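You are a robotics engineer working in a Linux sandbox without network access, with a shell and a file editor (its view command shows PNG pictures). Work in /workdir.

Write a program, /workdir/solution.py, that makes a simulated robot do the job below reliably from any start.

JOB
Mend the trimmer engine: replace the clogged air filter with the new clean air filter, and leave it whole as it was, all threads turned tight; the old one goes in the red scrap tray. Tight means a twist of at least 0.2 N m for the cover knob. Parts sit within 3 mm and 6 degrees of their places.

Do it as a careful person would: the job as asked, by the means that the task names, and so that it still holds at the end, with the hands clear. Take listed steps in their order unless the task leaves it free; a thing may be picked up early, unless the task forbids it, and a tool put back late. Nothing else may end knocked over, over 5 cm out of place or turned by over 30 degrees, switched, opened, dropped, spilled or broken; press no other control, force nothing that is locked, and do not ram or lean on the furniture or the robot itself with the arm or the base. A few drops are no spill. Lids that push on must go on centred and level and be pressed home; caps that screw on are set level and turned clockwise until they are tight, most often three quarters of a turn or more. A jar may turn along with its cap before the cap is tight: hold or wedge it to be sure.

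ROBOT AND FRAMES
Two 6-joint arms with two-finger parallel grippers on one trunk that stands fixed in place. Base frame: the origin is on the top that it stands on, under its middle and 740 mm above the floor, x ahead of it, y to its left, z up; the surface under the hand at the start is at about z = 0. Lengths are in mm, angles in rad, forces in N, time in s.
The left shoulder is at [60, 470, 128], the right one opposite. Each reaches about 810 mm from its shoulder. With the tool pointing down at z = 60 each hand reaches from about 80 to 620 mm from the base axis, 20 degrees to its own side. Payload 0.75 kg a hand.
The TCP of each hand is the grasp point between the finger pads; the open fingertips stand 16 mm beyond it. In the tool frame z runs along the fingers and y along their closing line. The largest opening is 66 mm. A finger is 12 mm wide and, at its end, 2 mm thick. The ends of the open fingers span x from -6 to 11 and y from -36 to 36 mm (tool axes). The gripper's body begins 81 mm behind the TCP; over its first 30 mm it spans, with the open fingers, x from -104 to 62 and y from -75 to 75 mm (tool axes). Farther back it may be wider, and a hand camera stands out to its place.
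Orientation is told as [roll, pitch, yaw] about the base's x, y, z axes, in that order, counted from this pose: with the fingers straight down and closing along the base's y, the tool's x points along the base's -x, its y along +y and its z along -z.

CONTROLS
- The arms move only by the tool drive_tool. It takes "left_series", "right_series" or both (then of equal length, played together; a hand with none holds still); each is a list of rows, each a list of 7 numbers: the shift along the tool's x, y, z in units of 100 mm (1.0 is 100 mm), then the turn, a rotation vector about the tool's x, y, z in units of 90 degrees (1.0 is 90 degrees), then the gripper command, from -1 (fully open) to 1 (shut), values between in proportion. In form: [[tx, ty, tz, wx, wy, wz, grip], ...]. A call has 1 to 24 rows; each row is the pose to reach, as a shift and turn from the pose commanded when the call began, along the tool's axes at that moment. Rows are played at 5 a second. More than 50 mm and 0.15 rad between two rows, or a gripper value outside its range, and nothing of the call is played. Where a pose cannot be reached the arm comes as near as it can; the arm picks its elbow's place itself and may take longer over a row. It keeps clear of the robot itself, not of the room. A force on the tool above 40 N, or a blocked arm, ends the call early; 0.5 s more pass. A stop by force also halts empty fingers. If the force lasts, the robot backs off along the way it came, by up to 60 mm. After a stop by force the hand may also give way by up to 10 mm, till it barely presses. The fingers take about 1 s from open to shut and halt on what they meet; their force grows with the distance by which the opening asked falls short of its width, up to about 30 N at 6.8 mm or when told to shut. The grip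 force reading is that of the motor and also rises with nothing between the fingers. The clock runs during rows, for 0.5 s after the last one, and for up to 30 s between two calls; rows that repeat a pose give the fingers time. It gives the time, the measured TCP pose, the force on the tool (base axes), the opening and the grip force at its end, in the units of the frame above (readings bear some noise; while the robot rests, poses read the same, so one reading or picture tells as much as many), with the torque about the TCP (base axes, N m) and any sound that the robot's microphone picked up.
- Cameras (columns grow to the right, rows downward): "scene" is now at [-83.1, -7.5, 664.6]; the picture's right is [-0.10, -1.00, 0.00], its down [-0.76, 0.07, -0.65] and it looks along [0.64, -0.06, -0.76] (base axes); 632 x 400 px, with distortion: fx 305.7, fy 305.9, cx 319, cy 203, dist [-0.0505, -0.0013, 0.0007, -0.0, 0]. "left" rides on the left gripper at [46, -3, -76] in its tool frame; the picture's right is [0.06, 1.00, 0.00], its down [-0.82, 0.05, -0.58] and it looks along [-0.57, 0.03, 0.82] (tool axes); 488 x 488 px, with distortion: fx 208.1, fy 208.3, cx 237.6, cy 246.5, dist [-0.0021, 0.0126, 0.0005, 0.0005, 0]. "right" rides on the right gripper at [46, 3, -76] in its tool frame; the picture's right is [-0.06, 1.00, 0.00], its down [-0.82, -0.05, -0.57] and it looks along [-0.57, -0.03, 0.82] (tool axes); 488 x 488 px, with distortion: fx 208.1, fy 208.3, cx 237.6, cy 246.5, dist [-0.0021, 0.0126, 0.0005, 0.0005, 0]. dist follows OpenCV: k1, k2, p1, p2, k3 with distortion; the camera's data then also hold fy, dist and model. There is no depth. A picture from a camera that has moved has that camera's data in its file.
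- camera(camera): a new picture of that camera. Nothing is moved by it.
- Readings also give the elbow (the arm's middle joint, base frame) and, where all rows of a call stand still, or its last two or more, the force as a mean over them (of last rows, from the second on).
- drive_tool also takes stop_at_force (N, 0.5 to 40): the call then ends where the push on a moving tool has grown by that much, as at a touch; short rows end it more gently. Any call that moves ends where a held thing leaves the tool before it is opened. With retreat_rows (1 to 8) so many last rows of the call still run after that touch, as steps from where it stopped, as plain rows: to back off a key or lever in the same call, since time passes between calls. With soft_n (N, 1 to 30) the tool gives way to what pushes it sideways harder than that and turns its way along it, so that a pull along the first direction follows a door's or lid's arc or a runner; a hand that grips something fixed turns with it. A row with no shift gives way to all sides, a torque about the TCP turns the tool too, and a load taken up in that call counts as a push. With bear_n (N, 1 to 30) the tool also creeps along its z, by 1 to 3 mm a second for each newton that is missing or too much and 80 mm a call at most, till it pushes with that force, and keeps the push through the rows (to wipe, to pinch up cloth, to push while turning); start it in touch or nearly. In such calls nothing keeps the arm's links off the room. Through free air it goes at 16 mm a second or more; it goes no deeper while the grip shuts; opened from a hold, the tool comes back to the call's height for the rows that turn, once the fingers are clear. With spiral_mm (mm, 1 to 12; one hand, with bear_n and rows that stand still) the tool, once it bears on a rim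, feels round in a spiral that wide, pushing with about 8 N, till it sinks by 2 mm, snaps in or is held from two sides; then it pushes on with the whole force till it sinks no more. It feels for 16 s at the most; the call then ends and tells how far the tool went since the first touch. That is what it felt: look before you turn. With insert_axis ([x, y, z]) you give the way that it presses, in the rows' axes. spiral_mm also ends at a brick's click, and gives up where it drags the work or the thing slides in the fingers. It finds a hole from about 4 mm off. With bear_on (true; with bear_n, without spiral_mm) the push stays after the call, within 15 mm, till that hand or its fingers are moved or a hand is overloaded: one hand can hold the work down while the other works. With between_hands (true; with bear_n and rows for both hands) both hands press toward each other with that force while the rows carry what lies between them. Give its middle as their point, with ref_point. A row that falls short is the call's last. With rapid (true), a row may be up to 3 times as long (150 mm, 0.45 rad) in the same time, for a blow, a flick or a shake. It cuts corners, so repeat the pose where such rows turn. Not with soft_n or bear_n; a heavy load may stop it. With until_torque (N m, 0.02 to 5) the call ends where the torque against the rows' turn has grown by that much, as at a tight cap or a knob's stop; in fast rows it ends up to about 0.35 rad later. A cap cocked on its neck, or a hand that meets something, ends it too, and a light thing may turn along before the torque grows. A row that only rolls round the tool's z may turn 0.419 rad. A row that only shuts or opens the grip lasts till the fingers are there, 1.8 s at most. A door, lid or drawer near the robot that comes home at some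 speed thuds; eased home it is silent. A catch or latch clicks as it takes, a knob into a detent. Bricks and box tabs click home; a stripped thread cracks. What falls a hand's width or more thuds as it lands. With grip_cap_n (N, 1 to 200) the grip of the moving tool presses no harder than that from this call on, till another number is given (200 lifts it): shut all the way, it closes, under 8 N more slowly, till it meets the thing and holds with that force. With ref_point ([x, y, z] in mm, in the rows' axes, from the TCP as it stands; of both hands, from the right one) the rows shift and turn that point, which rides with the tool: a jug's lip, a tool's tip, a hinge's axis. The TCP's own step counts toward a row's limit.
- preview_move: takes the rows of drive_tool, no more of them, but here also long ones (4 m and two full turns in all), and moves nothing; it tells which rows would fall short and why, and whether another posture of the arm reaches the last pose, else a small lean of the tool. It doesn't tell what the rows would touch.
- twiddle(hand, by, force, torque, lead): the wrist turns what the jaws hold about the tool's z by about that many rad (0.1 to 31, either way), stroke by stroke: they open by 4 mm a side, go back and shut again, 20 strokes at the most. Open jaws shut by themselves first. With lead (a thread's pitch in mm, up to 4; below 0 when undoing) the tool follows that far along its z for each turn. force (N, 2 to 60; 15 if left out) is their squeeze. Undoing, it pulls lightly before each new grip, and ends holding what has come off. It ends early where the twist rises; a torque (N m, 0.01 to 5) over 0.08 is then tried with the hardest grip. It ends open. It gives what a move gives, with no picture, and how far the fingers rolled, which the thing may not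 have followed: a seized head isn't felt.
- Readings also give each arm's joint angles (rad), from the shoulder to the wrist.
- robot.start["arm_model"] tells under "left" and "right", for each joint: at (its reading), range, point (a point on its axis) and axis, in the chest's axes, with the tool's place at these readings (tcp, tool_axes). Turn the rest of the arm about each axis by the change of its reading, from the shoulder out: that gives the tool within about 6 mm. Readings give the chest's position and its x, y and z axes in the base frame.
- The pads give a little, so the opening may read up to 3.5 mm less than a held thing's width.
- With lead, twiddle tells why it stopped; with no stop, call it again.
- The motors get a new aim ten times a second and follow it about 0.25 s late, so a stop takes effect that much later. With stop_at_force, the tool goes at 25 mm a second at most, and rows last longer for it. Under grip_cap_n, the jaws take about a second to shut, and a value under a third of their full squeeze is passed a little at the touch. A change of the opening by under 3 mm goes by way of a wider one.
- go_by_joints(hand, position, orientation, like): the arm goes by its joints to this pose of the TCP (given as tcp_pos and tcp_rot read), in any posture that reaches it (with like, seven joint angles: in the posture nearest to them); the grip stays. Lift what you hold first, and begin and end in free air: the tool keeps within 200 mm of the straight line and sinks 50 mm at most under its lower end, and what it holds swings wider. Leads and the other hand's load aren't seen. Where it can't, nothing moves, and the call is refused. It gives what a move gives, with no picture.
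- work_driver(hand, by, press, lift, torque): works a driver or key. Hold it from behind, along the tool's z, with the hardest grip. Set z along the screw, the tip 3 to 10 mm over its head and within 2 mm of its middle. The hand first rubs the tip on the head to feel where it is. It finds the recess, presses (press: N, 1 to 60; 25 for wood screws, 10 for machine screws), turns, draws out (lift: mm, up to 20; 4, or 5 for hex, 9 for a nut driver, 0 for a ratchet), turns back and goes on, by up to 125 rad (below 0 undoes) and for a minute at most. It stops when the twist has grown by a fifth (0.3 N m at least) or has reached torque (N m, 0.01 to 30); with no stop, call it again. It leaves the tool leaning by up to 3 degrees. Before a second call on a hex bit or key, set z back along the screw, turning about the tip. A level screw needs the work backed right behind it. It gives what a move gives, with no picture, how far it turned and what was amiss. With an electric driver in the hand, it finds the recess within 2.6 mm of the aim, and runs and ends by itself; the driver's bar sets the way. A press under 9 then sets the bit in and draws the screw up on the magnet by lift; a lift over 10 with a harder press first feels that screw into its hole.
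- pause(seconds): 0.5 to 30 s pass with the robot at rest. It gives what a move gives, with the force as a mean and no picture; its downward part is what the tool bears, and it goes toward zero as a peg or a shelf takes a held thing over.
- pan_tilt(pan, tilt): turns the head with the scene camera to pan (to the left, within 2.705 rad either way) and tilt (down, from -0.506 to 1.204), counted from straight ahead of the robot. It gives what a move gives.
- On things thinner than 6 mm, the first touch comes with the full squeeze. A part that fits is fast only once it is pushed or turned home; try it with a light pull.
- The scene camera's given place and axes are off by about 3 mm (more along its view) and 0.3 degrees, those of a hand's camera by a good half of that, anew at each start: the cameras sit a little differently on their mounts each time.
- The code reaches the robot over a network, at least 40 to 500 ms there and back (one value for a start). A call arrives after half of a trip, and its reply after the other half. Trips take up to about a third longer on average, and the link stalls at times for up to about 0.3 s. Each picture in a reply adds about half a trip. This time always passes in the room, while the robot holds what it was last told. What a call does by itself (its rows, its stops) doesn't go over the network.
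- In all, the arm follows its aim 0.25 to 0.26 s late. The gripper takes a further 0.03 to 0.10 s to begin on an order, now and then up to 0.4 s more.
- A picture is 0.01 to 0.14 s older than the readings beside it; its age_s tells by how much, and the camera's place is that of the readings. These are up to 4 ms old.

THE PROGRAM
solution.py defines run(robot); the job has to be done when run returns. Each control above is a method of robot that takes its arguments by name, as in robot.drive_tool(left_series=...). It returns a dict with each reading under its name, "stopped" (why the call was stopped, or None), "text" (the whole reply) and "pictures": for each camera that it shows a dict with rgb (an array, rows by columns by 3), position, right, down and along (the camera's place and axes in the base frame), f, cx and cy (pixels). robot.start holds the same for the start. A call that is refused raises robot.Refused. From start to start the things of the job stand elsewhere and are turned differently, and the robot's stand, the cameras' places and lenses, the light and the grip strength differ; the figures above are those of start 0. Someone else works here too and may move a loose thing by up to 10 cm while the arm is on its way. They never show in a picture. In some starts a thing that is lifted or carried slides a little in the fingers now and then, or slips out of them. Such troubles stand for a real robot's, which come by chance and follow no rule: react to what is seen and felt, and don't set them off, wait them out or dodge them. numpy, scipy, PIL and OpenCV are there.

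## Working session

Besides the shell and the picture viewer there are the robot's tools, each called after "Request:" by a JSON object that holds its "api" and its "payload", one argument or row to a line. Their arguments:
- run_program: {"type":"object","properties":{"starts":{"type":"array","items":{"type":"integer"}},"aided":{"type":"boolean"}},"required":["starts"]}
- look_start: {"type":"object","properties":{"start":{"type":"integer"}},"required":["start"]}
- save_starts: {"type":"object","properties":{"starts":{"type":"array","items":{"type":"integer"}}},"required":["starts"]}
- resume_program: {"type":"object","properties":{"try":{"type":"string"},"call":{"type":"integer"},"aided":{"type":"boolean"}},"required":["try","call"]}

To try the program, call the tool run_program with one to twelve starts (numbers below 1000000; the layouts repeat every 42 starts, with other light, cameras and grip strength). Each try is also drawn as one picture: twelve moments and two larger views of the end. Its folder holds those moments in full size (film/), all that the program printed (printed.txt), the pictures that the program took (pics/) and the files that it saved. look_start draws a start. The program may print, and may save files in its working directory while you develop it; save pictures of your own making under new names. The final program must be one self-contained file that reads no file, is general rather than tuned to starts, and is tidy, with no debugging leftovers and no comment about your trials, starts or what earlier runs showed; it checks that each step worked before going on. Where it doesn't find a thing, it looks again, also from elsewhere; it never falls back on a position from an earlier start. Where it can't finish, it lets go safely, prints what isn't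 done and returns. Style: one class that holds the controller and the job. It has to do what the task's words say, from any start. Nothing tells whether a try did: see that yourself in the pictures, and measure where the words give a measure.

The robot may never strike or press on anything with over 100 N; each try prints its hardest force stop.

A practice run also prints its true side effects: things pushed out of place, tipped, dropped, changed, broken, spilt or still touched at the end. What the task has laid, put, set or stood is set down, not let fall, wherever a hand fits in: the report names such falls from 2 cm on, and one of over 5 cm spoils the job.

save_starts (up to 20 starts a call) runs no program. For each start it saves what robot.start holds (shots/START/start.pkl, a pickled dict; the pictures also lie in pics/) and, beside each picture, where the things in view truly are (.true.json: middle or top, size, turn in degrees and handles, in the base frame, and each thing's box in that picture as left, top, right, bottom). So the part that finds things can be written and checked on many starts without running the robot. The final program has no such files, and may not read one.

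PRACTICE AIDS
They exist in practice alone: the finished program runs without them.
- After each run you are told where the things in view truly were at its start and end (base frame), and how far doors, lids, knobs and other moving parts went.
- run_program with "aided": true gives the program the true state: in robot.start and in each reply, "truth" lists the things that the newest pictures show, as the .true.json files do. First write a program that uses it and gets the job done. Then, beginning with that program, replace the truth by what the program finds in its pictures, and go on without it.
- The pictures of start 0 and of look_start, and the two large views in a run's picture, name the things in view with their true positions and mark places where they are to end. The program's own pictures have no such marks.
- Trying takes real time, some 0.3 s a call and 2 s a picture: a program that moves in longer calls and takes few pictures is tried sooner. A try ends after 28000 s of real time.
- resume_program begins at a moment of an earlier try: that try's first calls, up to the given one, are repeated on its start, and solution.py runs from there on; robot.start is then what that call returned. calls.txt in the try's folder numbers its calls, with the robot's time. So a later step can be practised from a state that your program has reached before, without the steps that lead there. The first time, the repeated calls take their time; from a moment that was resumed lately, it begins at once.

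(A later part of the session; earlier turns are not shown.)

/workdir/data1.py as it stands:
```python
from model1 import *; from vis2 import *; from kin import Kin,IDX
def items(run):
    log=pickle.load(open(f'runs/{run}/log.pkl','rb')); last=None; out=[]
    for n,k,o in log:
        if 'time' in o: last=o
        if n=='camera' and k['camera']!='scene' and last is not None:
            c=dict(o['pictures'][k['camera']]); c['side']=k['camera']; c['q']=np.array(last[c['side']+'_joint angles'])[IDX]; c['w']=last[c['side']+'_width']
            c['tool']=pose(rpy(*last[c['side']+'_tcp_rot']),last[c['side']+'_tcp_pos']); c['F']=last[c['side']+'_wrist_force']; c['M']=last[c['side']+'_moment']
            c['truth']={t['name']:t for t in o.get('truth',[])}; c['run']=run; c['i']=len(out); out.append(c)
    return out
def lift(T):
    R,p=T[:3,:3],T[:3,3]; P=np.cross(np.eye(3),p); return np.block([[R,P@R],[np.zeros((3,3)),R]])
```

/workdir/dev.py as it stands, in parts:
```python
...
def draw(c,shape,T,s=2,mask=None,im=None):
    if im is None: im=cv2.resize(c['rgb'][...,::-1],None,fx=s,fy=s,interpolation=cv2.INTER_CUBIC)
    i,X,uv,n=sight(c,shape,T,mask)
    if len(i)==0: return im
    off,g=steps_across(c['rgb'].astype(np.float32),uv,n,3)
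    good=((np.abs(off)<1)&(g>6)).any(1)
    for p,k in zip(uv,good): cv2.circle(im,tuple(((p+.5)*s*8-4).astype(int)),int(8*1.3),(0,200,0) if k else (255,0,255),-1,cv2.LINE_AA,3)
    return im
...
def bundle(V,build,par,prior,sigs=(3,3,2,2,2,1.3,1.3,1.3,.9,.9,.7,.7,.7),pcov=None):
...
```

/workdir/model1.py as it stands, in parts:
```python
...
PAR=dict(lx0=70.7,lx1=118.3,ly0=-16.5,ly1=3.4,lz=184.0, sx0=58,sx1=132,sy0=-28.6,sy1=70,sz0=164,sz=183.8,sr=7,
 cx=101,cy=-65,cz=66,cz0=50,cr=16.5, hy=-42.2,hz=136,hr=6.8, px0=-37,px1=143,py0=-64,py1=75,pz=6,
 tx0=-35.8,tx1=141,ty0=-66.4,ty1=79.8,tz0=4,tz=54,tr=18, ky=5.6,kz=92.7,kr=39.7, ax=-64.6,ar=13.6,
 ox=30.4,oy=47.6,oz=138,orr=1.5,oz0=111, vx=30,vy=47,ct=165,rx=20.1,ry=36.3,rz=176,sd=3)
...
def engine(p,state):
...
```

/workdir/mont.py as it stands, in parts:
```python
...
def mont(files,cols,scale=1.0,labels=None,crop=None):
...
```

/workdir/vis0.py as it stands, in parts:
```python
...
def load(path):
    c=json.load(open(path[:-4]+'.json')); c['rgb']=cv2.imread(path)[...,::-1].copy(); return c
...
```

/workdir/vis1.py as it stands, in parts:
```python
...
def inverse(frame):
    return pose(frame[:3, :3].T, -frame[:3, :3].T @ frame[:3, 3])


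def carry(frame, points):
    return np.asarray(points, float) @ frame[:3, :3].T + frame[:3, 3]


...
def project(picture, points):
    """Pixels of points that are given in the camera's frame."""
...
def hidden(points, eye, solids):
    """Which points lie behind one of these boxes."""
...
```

```bash
cd /workdir; cat > an3.py <<'EOF'
from data1 import *
V=pickle.load(open('V3.pkl','rb')); V2=pickle.load(open('V2.pkl','rb'))
V=[c for i,c in enumerate(V) if c['i']>21 or c['i']%4==0]
for c in V: c.pop('cov')
V2=[c for c in V2 if c['state']!='knob' or '011' not in c['run']]
print(len(V),len(V2))
par=bundle(V+V2,engine,PAR,dict(oz=.01,rz=.01,lx0=4),sigs=(2,2,2,1.3,1.3,1.3,.9,.9,.7,.7))
pickle.dump(par,open('par2.pkl','wb')); pickle.dump(V+V2,open('V4.pkl','wb'))
ims=[]
for c in [V[0],V[9],V[12],V[16],V[18],V[21],V2[-12],V2[-3],V2[-1]]:
    ims.append(draw(c,engine(par,c['state']),c['T'],2,c['mask']))
cv2.imwrite('v/a.png',mont(ims,3,0.65))
EOF
time python3 an3.py
```

```text
108 33
lx0=71.1(0.1) lx1=119.1(0.3) ly0=-16.1(0.1) ly1=3.8(0.0) lz=184.3(0.1) sx0=58.3(0.1) sx1=130.0(0.3) sy0=-28.6(0.1) sy1=69.3(0.2) sz0=164.1(0.2) sz=183.9(0.2) sr=8.7(0.4) cx=102.1(0.2) cy=-65.5(0.1) cz=63.1(0.3) cz0=50.1(0.3) cr=16.5(0.0) hy=-42.4(0.1) hz=135.3(0.2) hr=7.0(0.0) px0=-35.6(0.2) px1=143.0(4.0) py0=-64.2(0.4) py1=74.6(0.4) pz=8.9(0.8) tx0=-34.9(0.1) tx1=143.9(0.4) ty0=-67.1(0.1) ty1=79.2(0.2) tz0=7.7(0.5) tz=54.6(0.4) tr=14.9(0.6) ky=5.8(0.0) kz=91.0(0.1) kr=40.2(0.1) ax=-64.8(0.1) ar=14.9(0.0) ox=31.1(0.1) oy=48.4(0.1) oz=138.0(0.0) orr=2.7(0.3) oz0=111.4(0.1) vx=30.2(0.1) vy=47.3(0.1) ct=164.6(0.0) rx=20.2(0.0) ry=36.4(0.1) rz=176.0(0.0) sd=3.1(0.1)
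support 0.796 [0.53 0.55 0.56 0.59 0.6  0.61 0.62 0.63]
real	0m18.878s
user	0m18.817s
sys	0m0.275s
```

View /workdir/v/a.png

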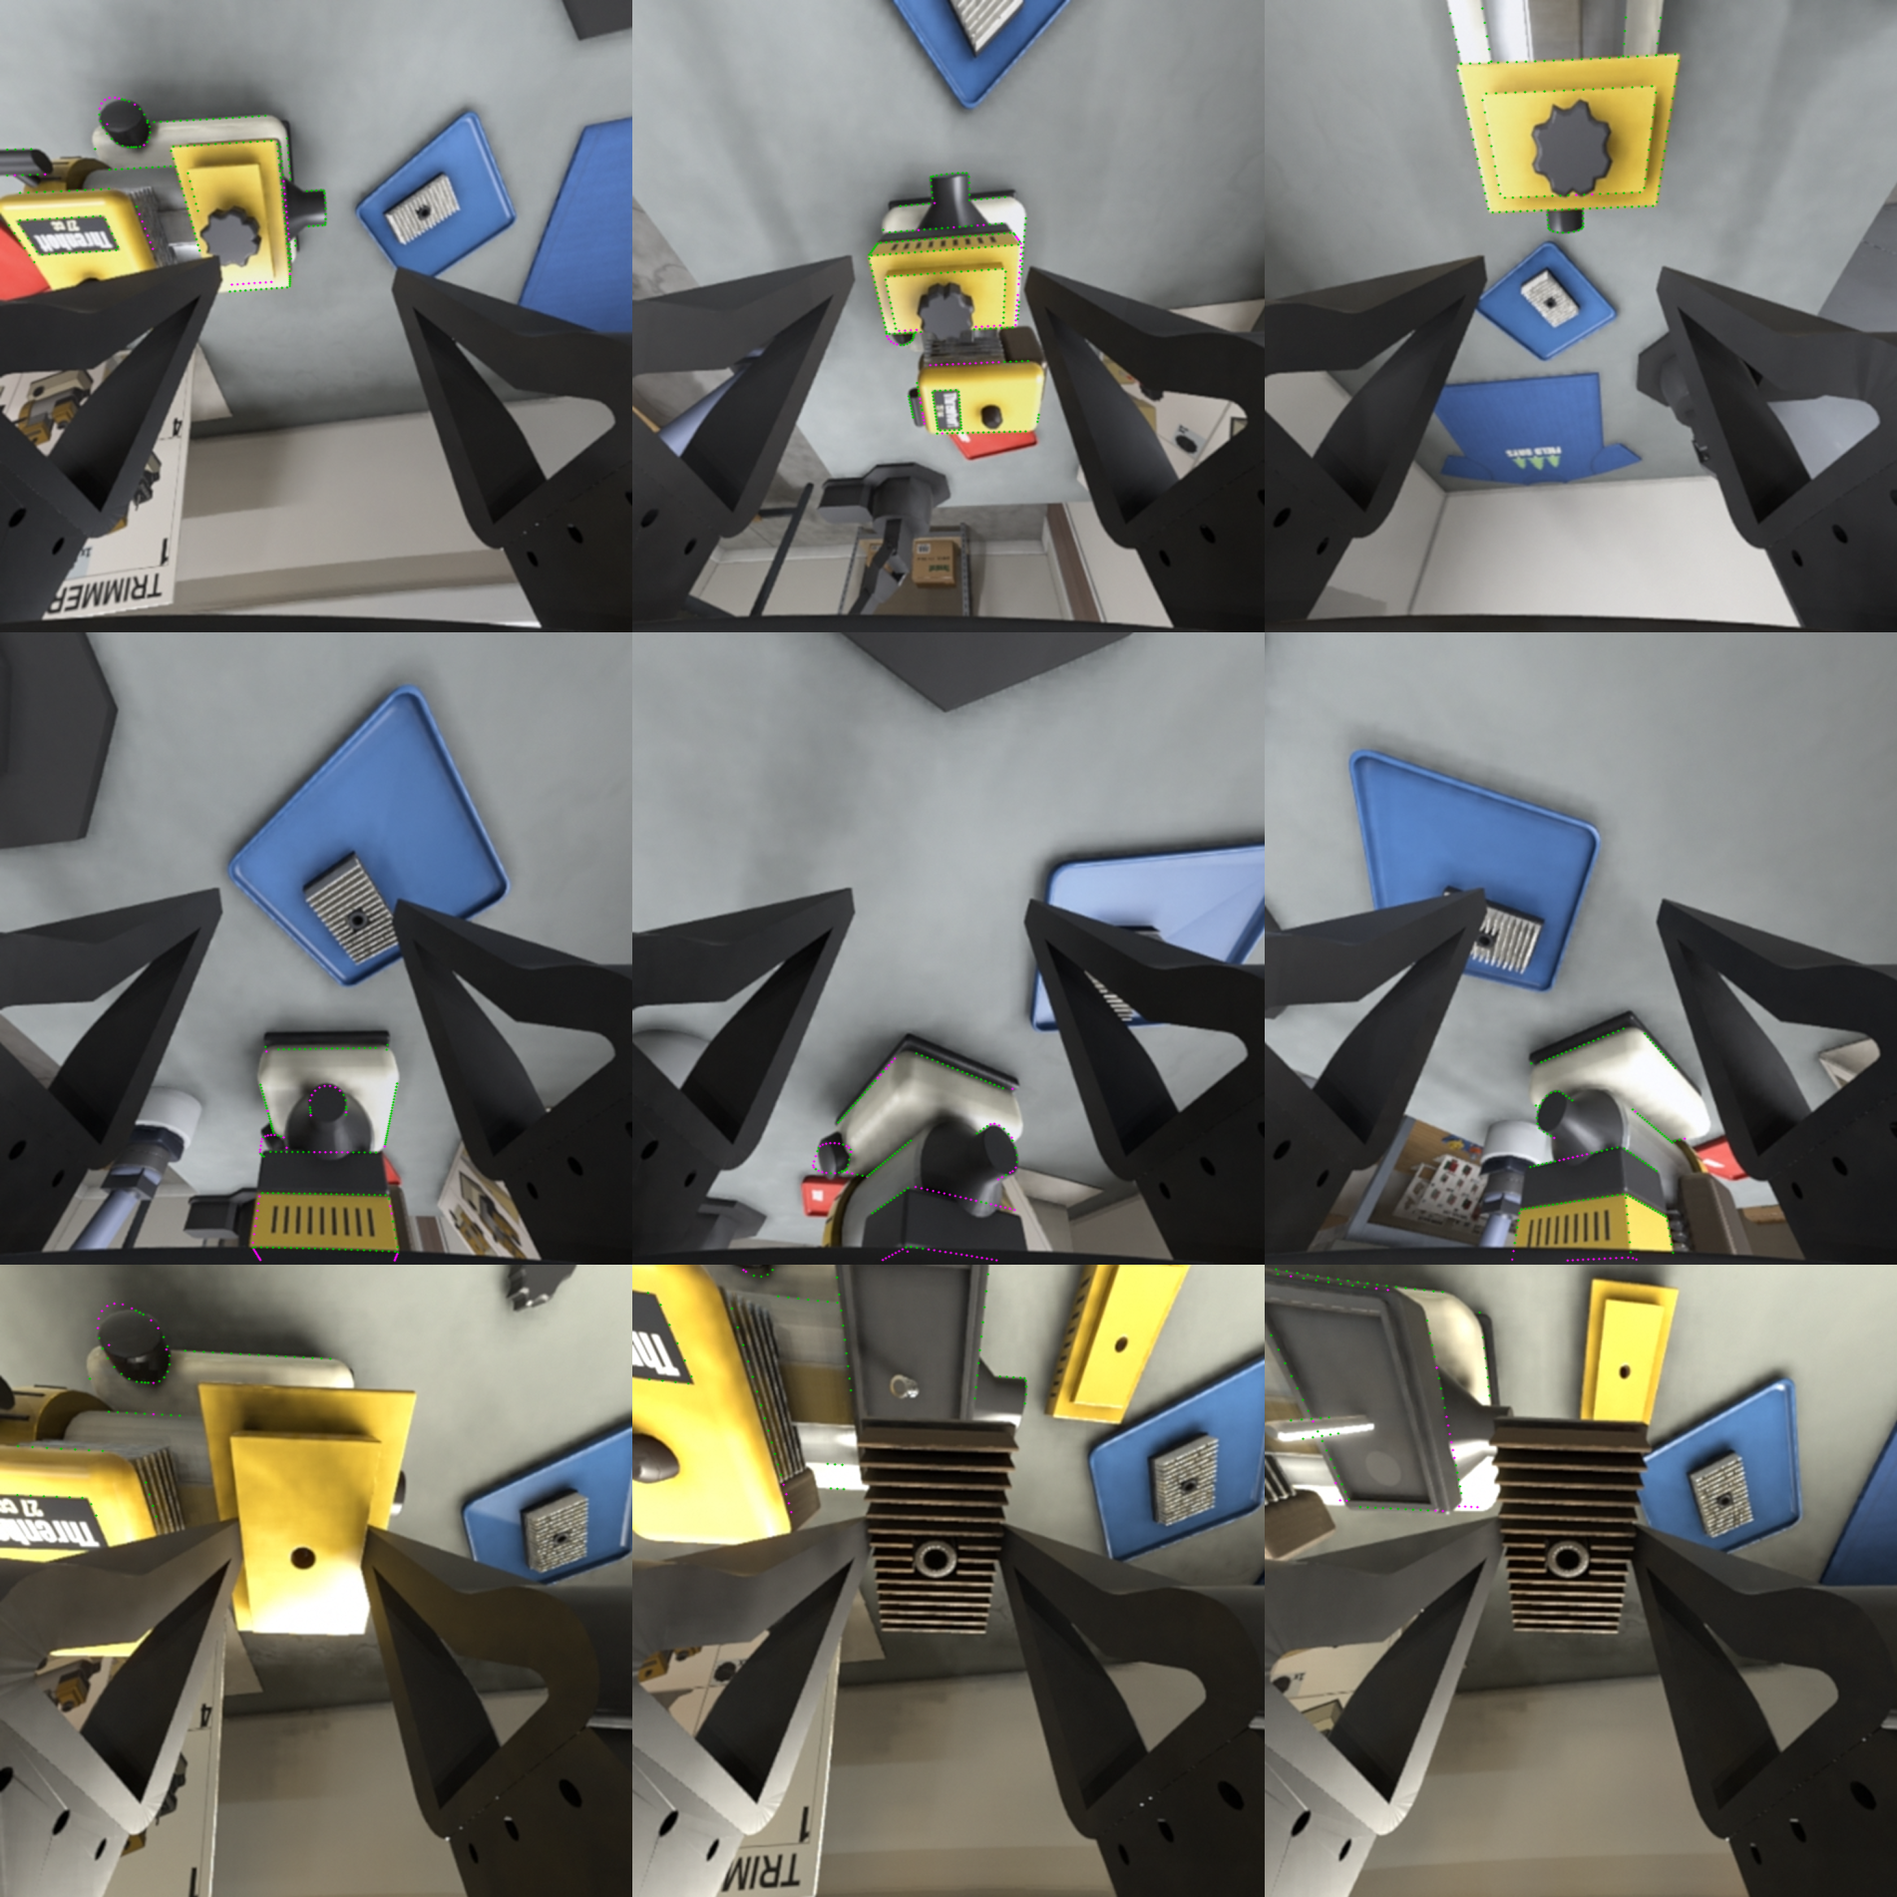

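```bash
cd /workdir; cat > an4.py <<'EOF'
from data1 import *
V=pickle.load(open('V4.pkl','rb')); ims=[]
for c in V:
    p=carry(c['T'],[102,-65,58-150]); uv=project(c,p)
    if (uv>35).all() and (uv<450).all() and c['mask'][int(uv[1]),int(uv[0])]==0 and not hidden(np.array([[102,-65,65-150.]]),inverse(c['T'])[:3,3],engine(PAR,'knob')[1])[0]:
        e=inverse(c['T'])[:3,3]+[0,0,150]-[102,-65,58]
        if all(np.linalg.norm(e-x[0])>35 for x in ims):
            r=int(208*42/p[2]); im=cv2.getRectSubPix(c['rgb'][...,::-1].copy(),(2*r,2*r),tuple(uv)); im=cv2.resize((255*(im/255.)**.55).astype(np.uint8),(300,300),interpolation=cv2.INTER_CUBIC); ims.append((e,im))
cv2.imwrite('v/a.png',mont([i for e,i in ims][:20],5,1,[e.round() for e,i in ims]))
EOF
python3 an4.py
```

```text
Traceback (most recent call last):
  File "/workdir/an4.py", line 9, in <module>
    cv2.imwrite('v/a.png',mont([i for e,i in ims][:20],5,1,[e.round() for e,i in ims]))
                          ~~~~^^^^^^^^^^^^^^^^^^^^^^^^^^^^^^^^^^^^^^^^^^^^^^^^^^^^^^^^
  File "/workdir/mont.py", line 10, in mont
    h=max(i.shape[0] for i in ims); w=max(i.shape[1] for i in ims)
ValueError: max() iterable argument is empty
```

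View /workdir/v/a.png

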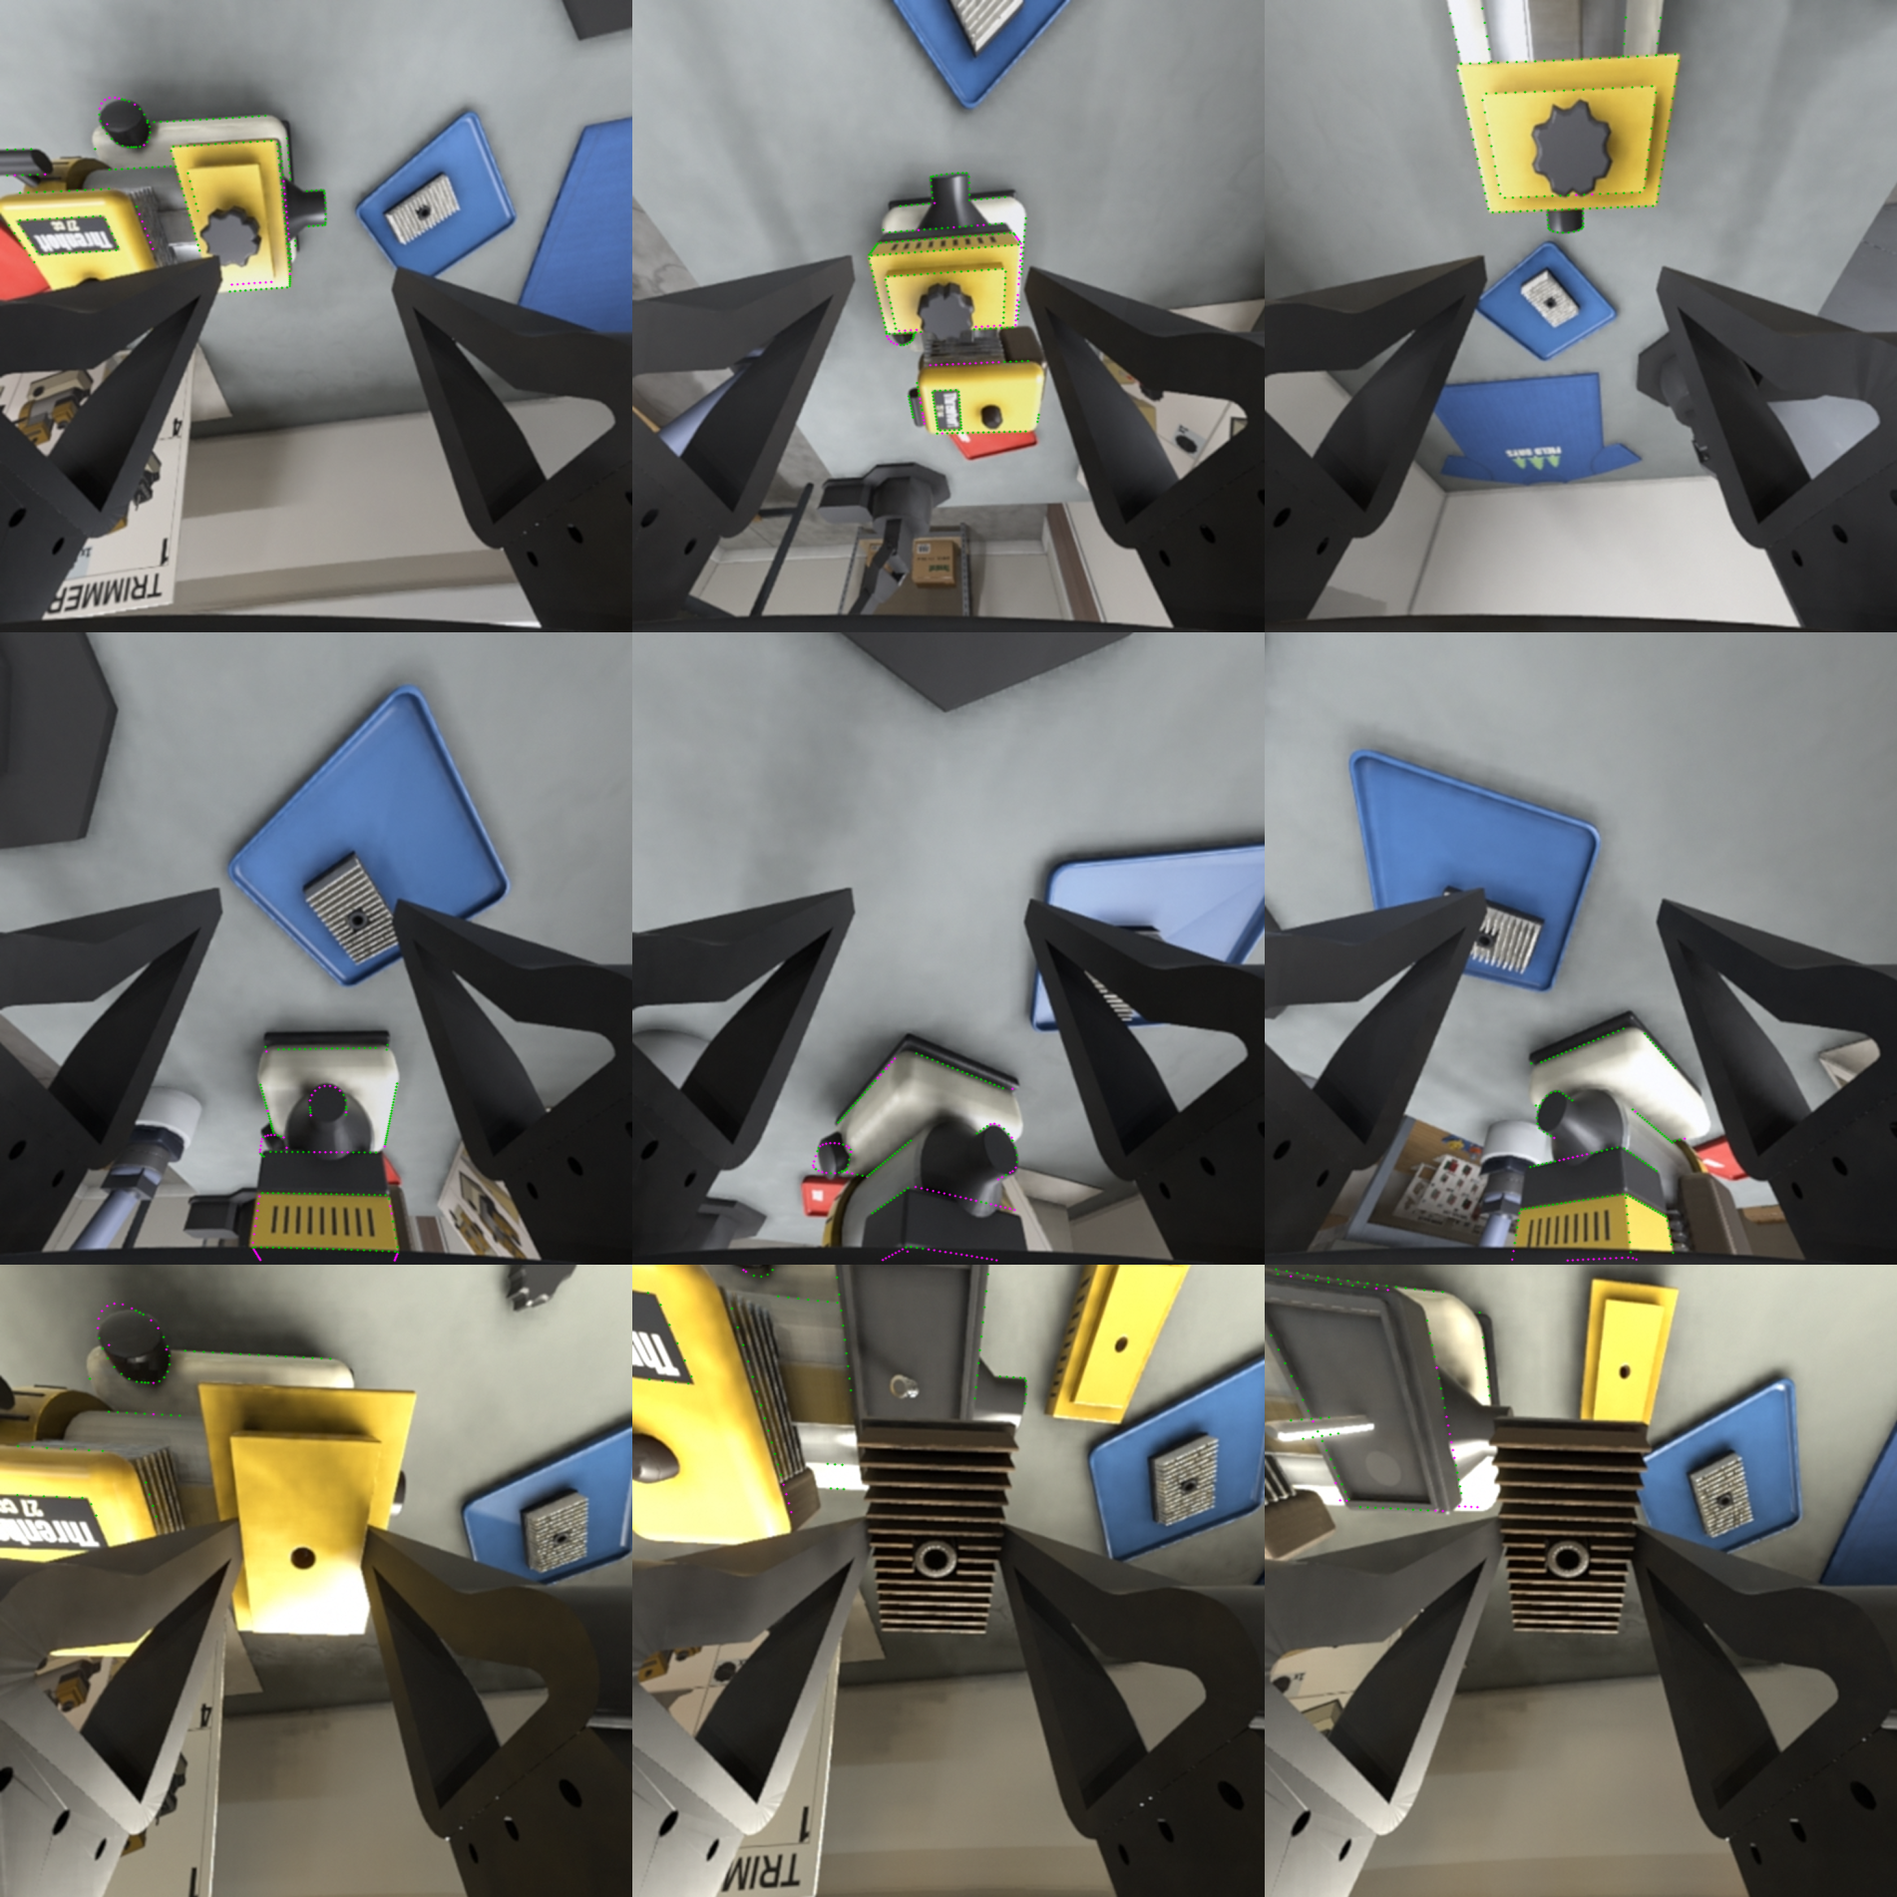

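```bash
cd /workdir; sed -i 's/65-150\./70-150./' an4.py; rm v/a.png; python3 an4.py
```

```text
(no output)
```

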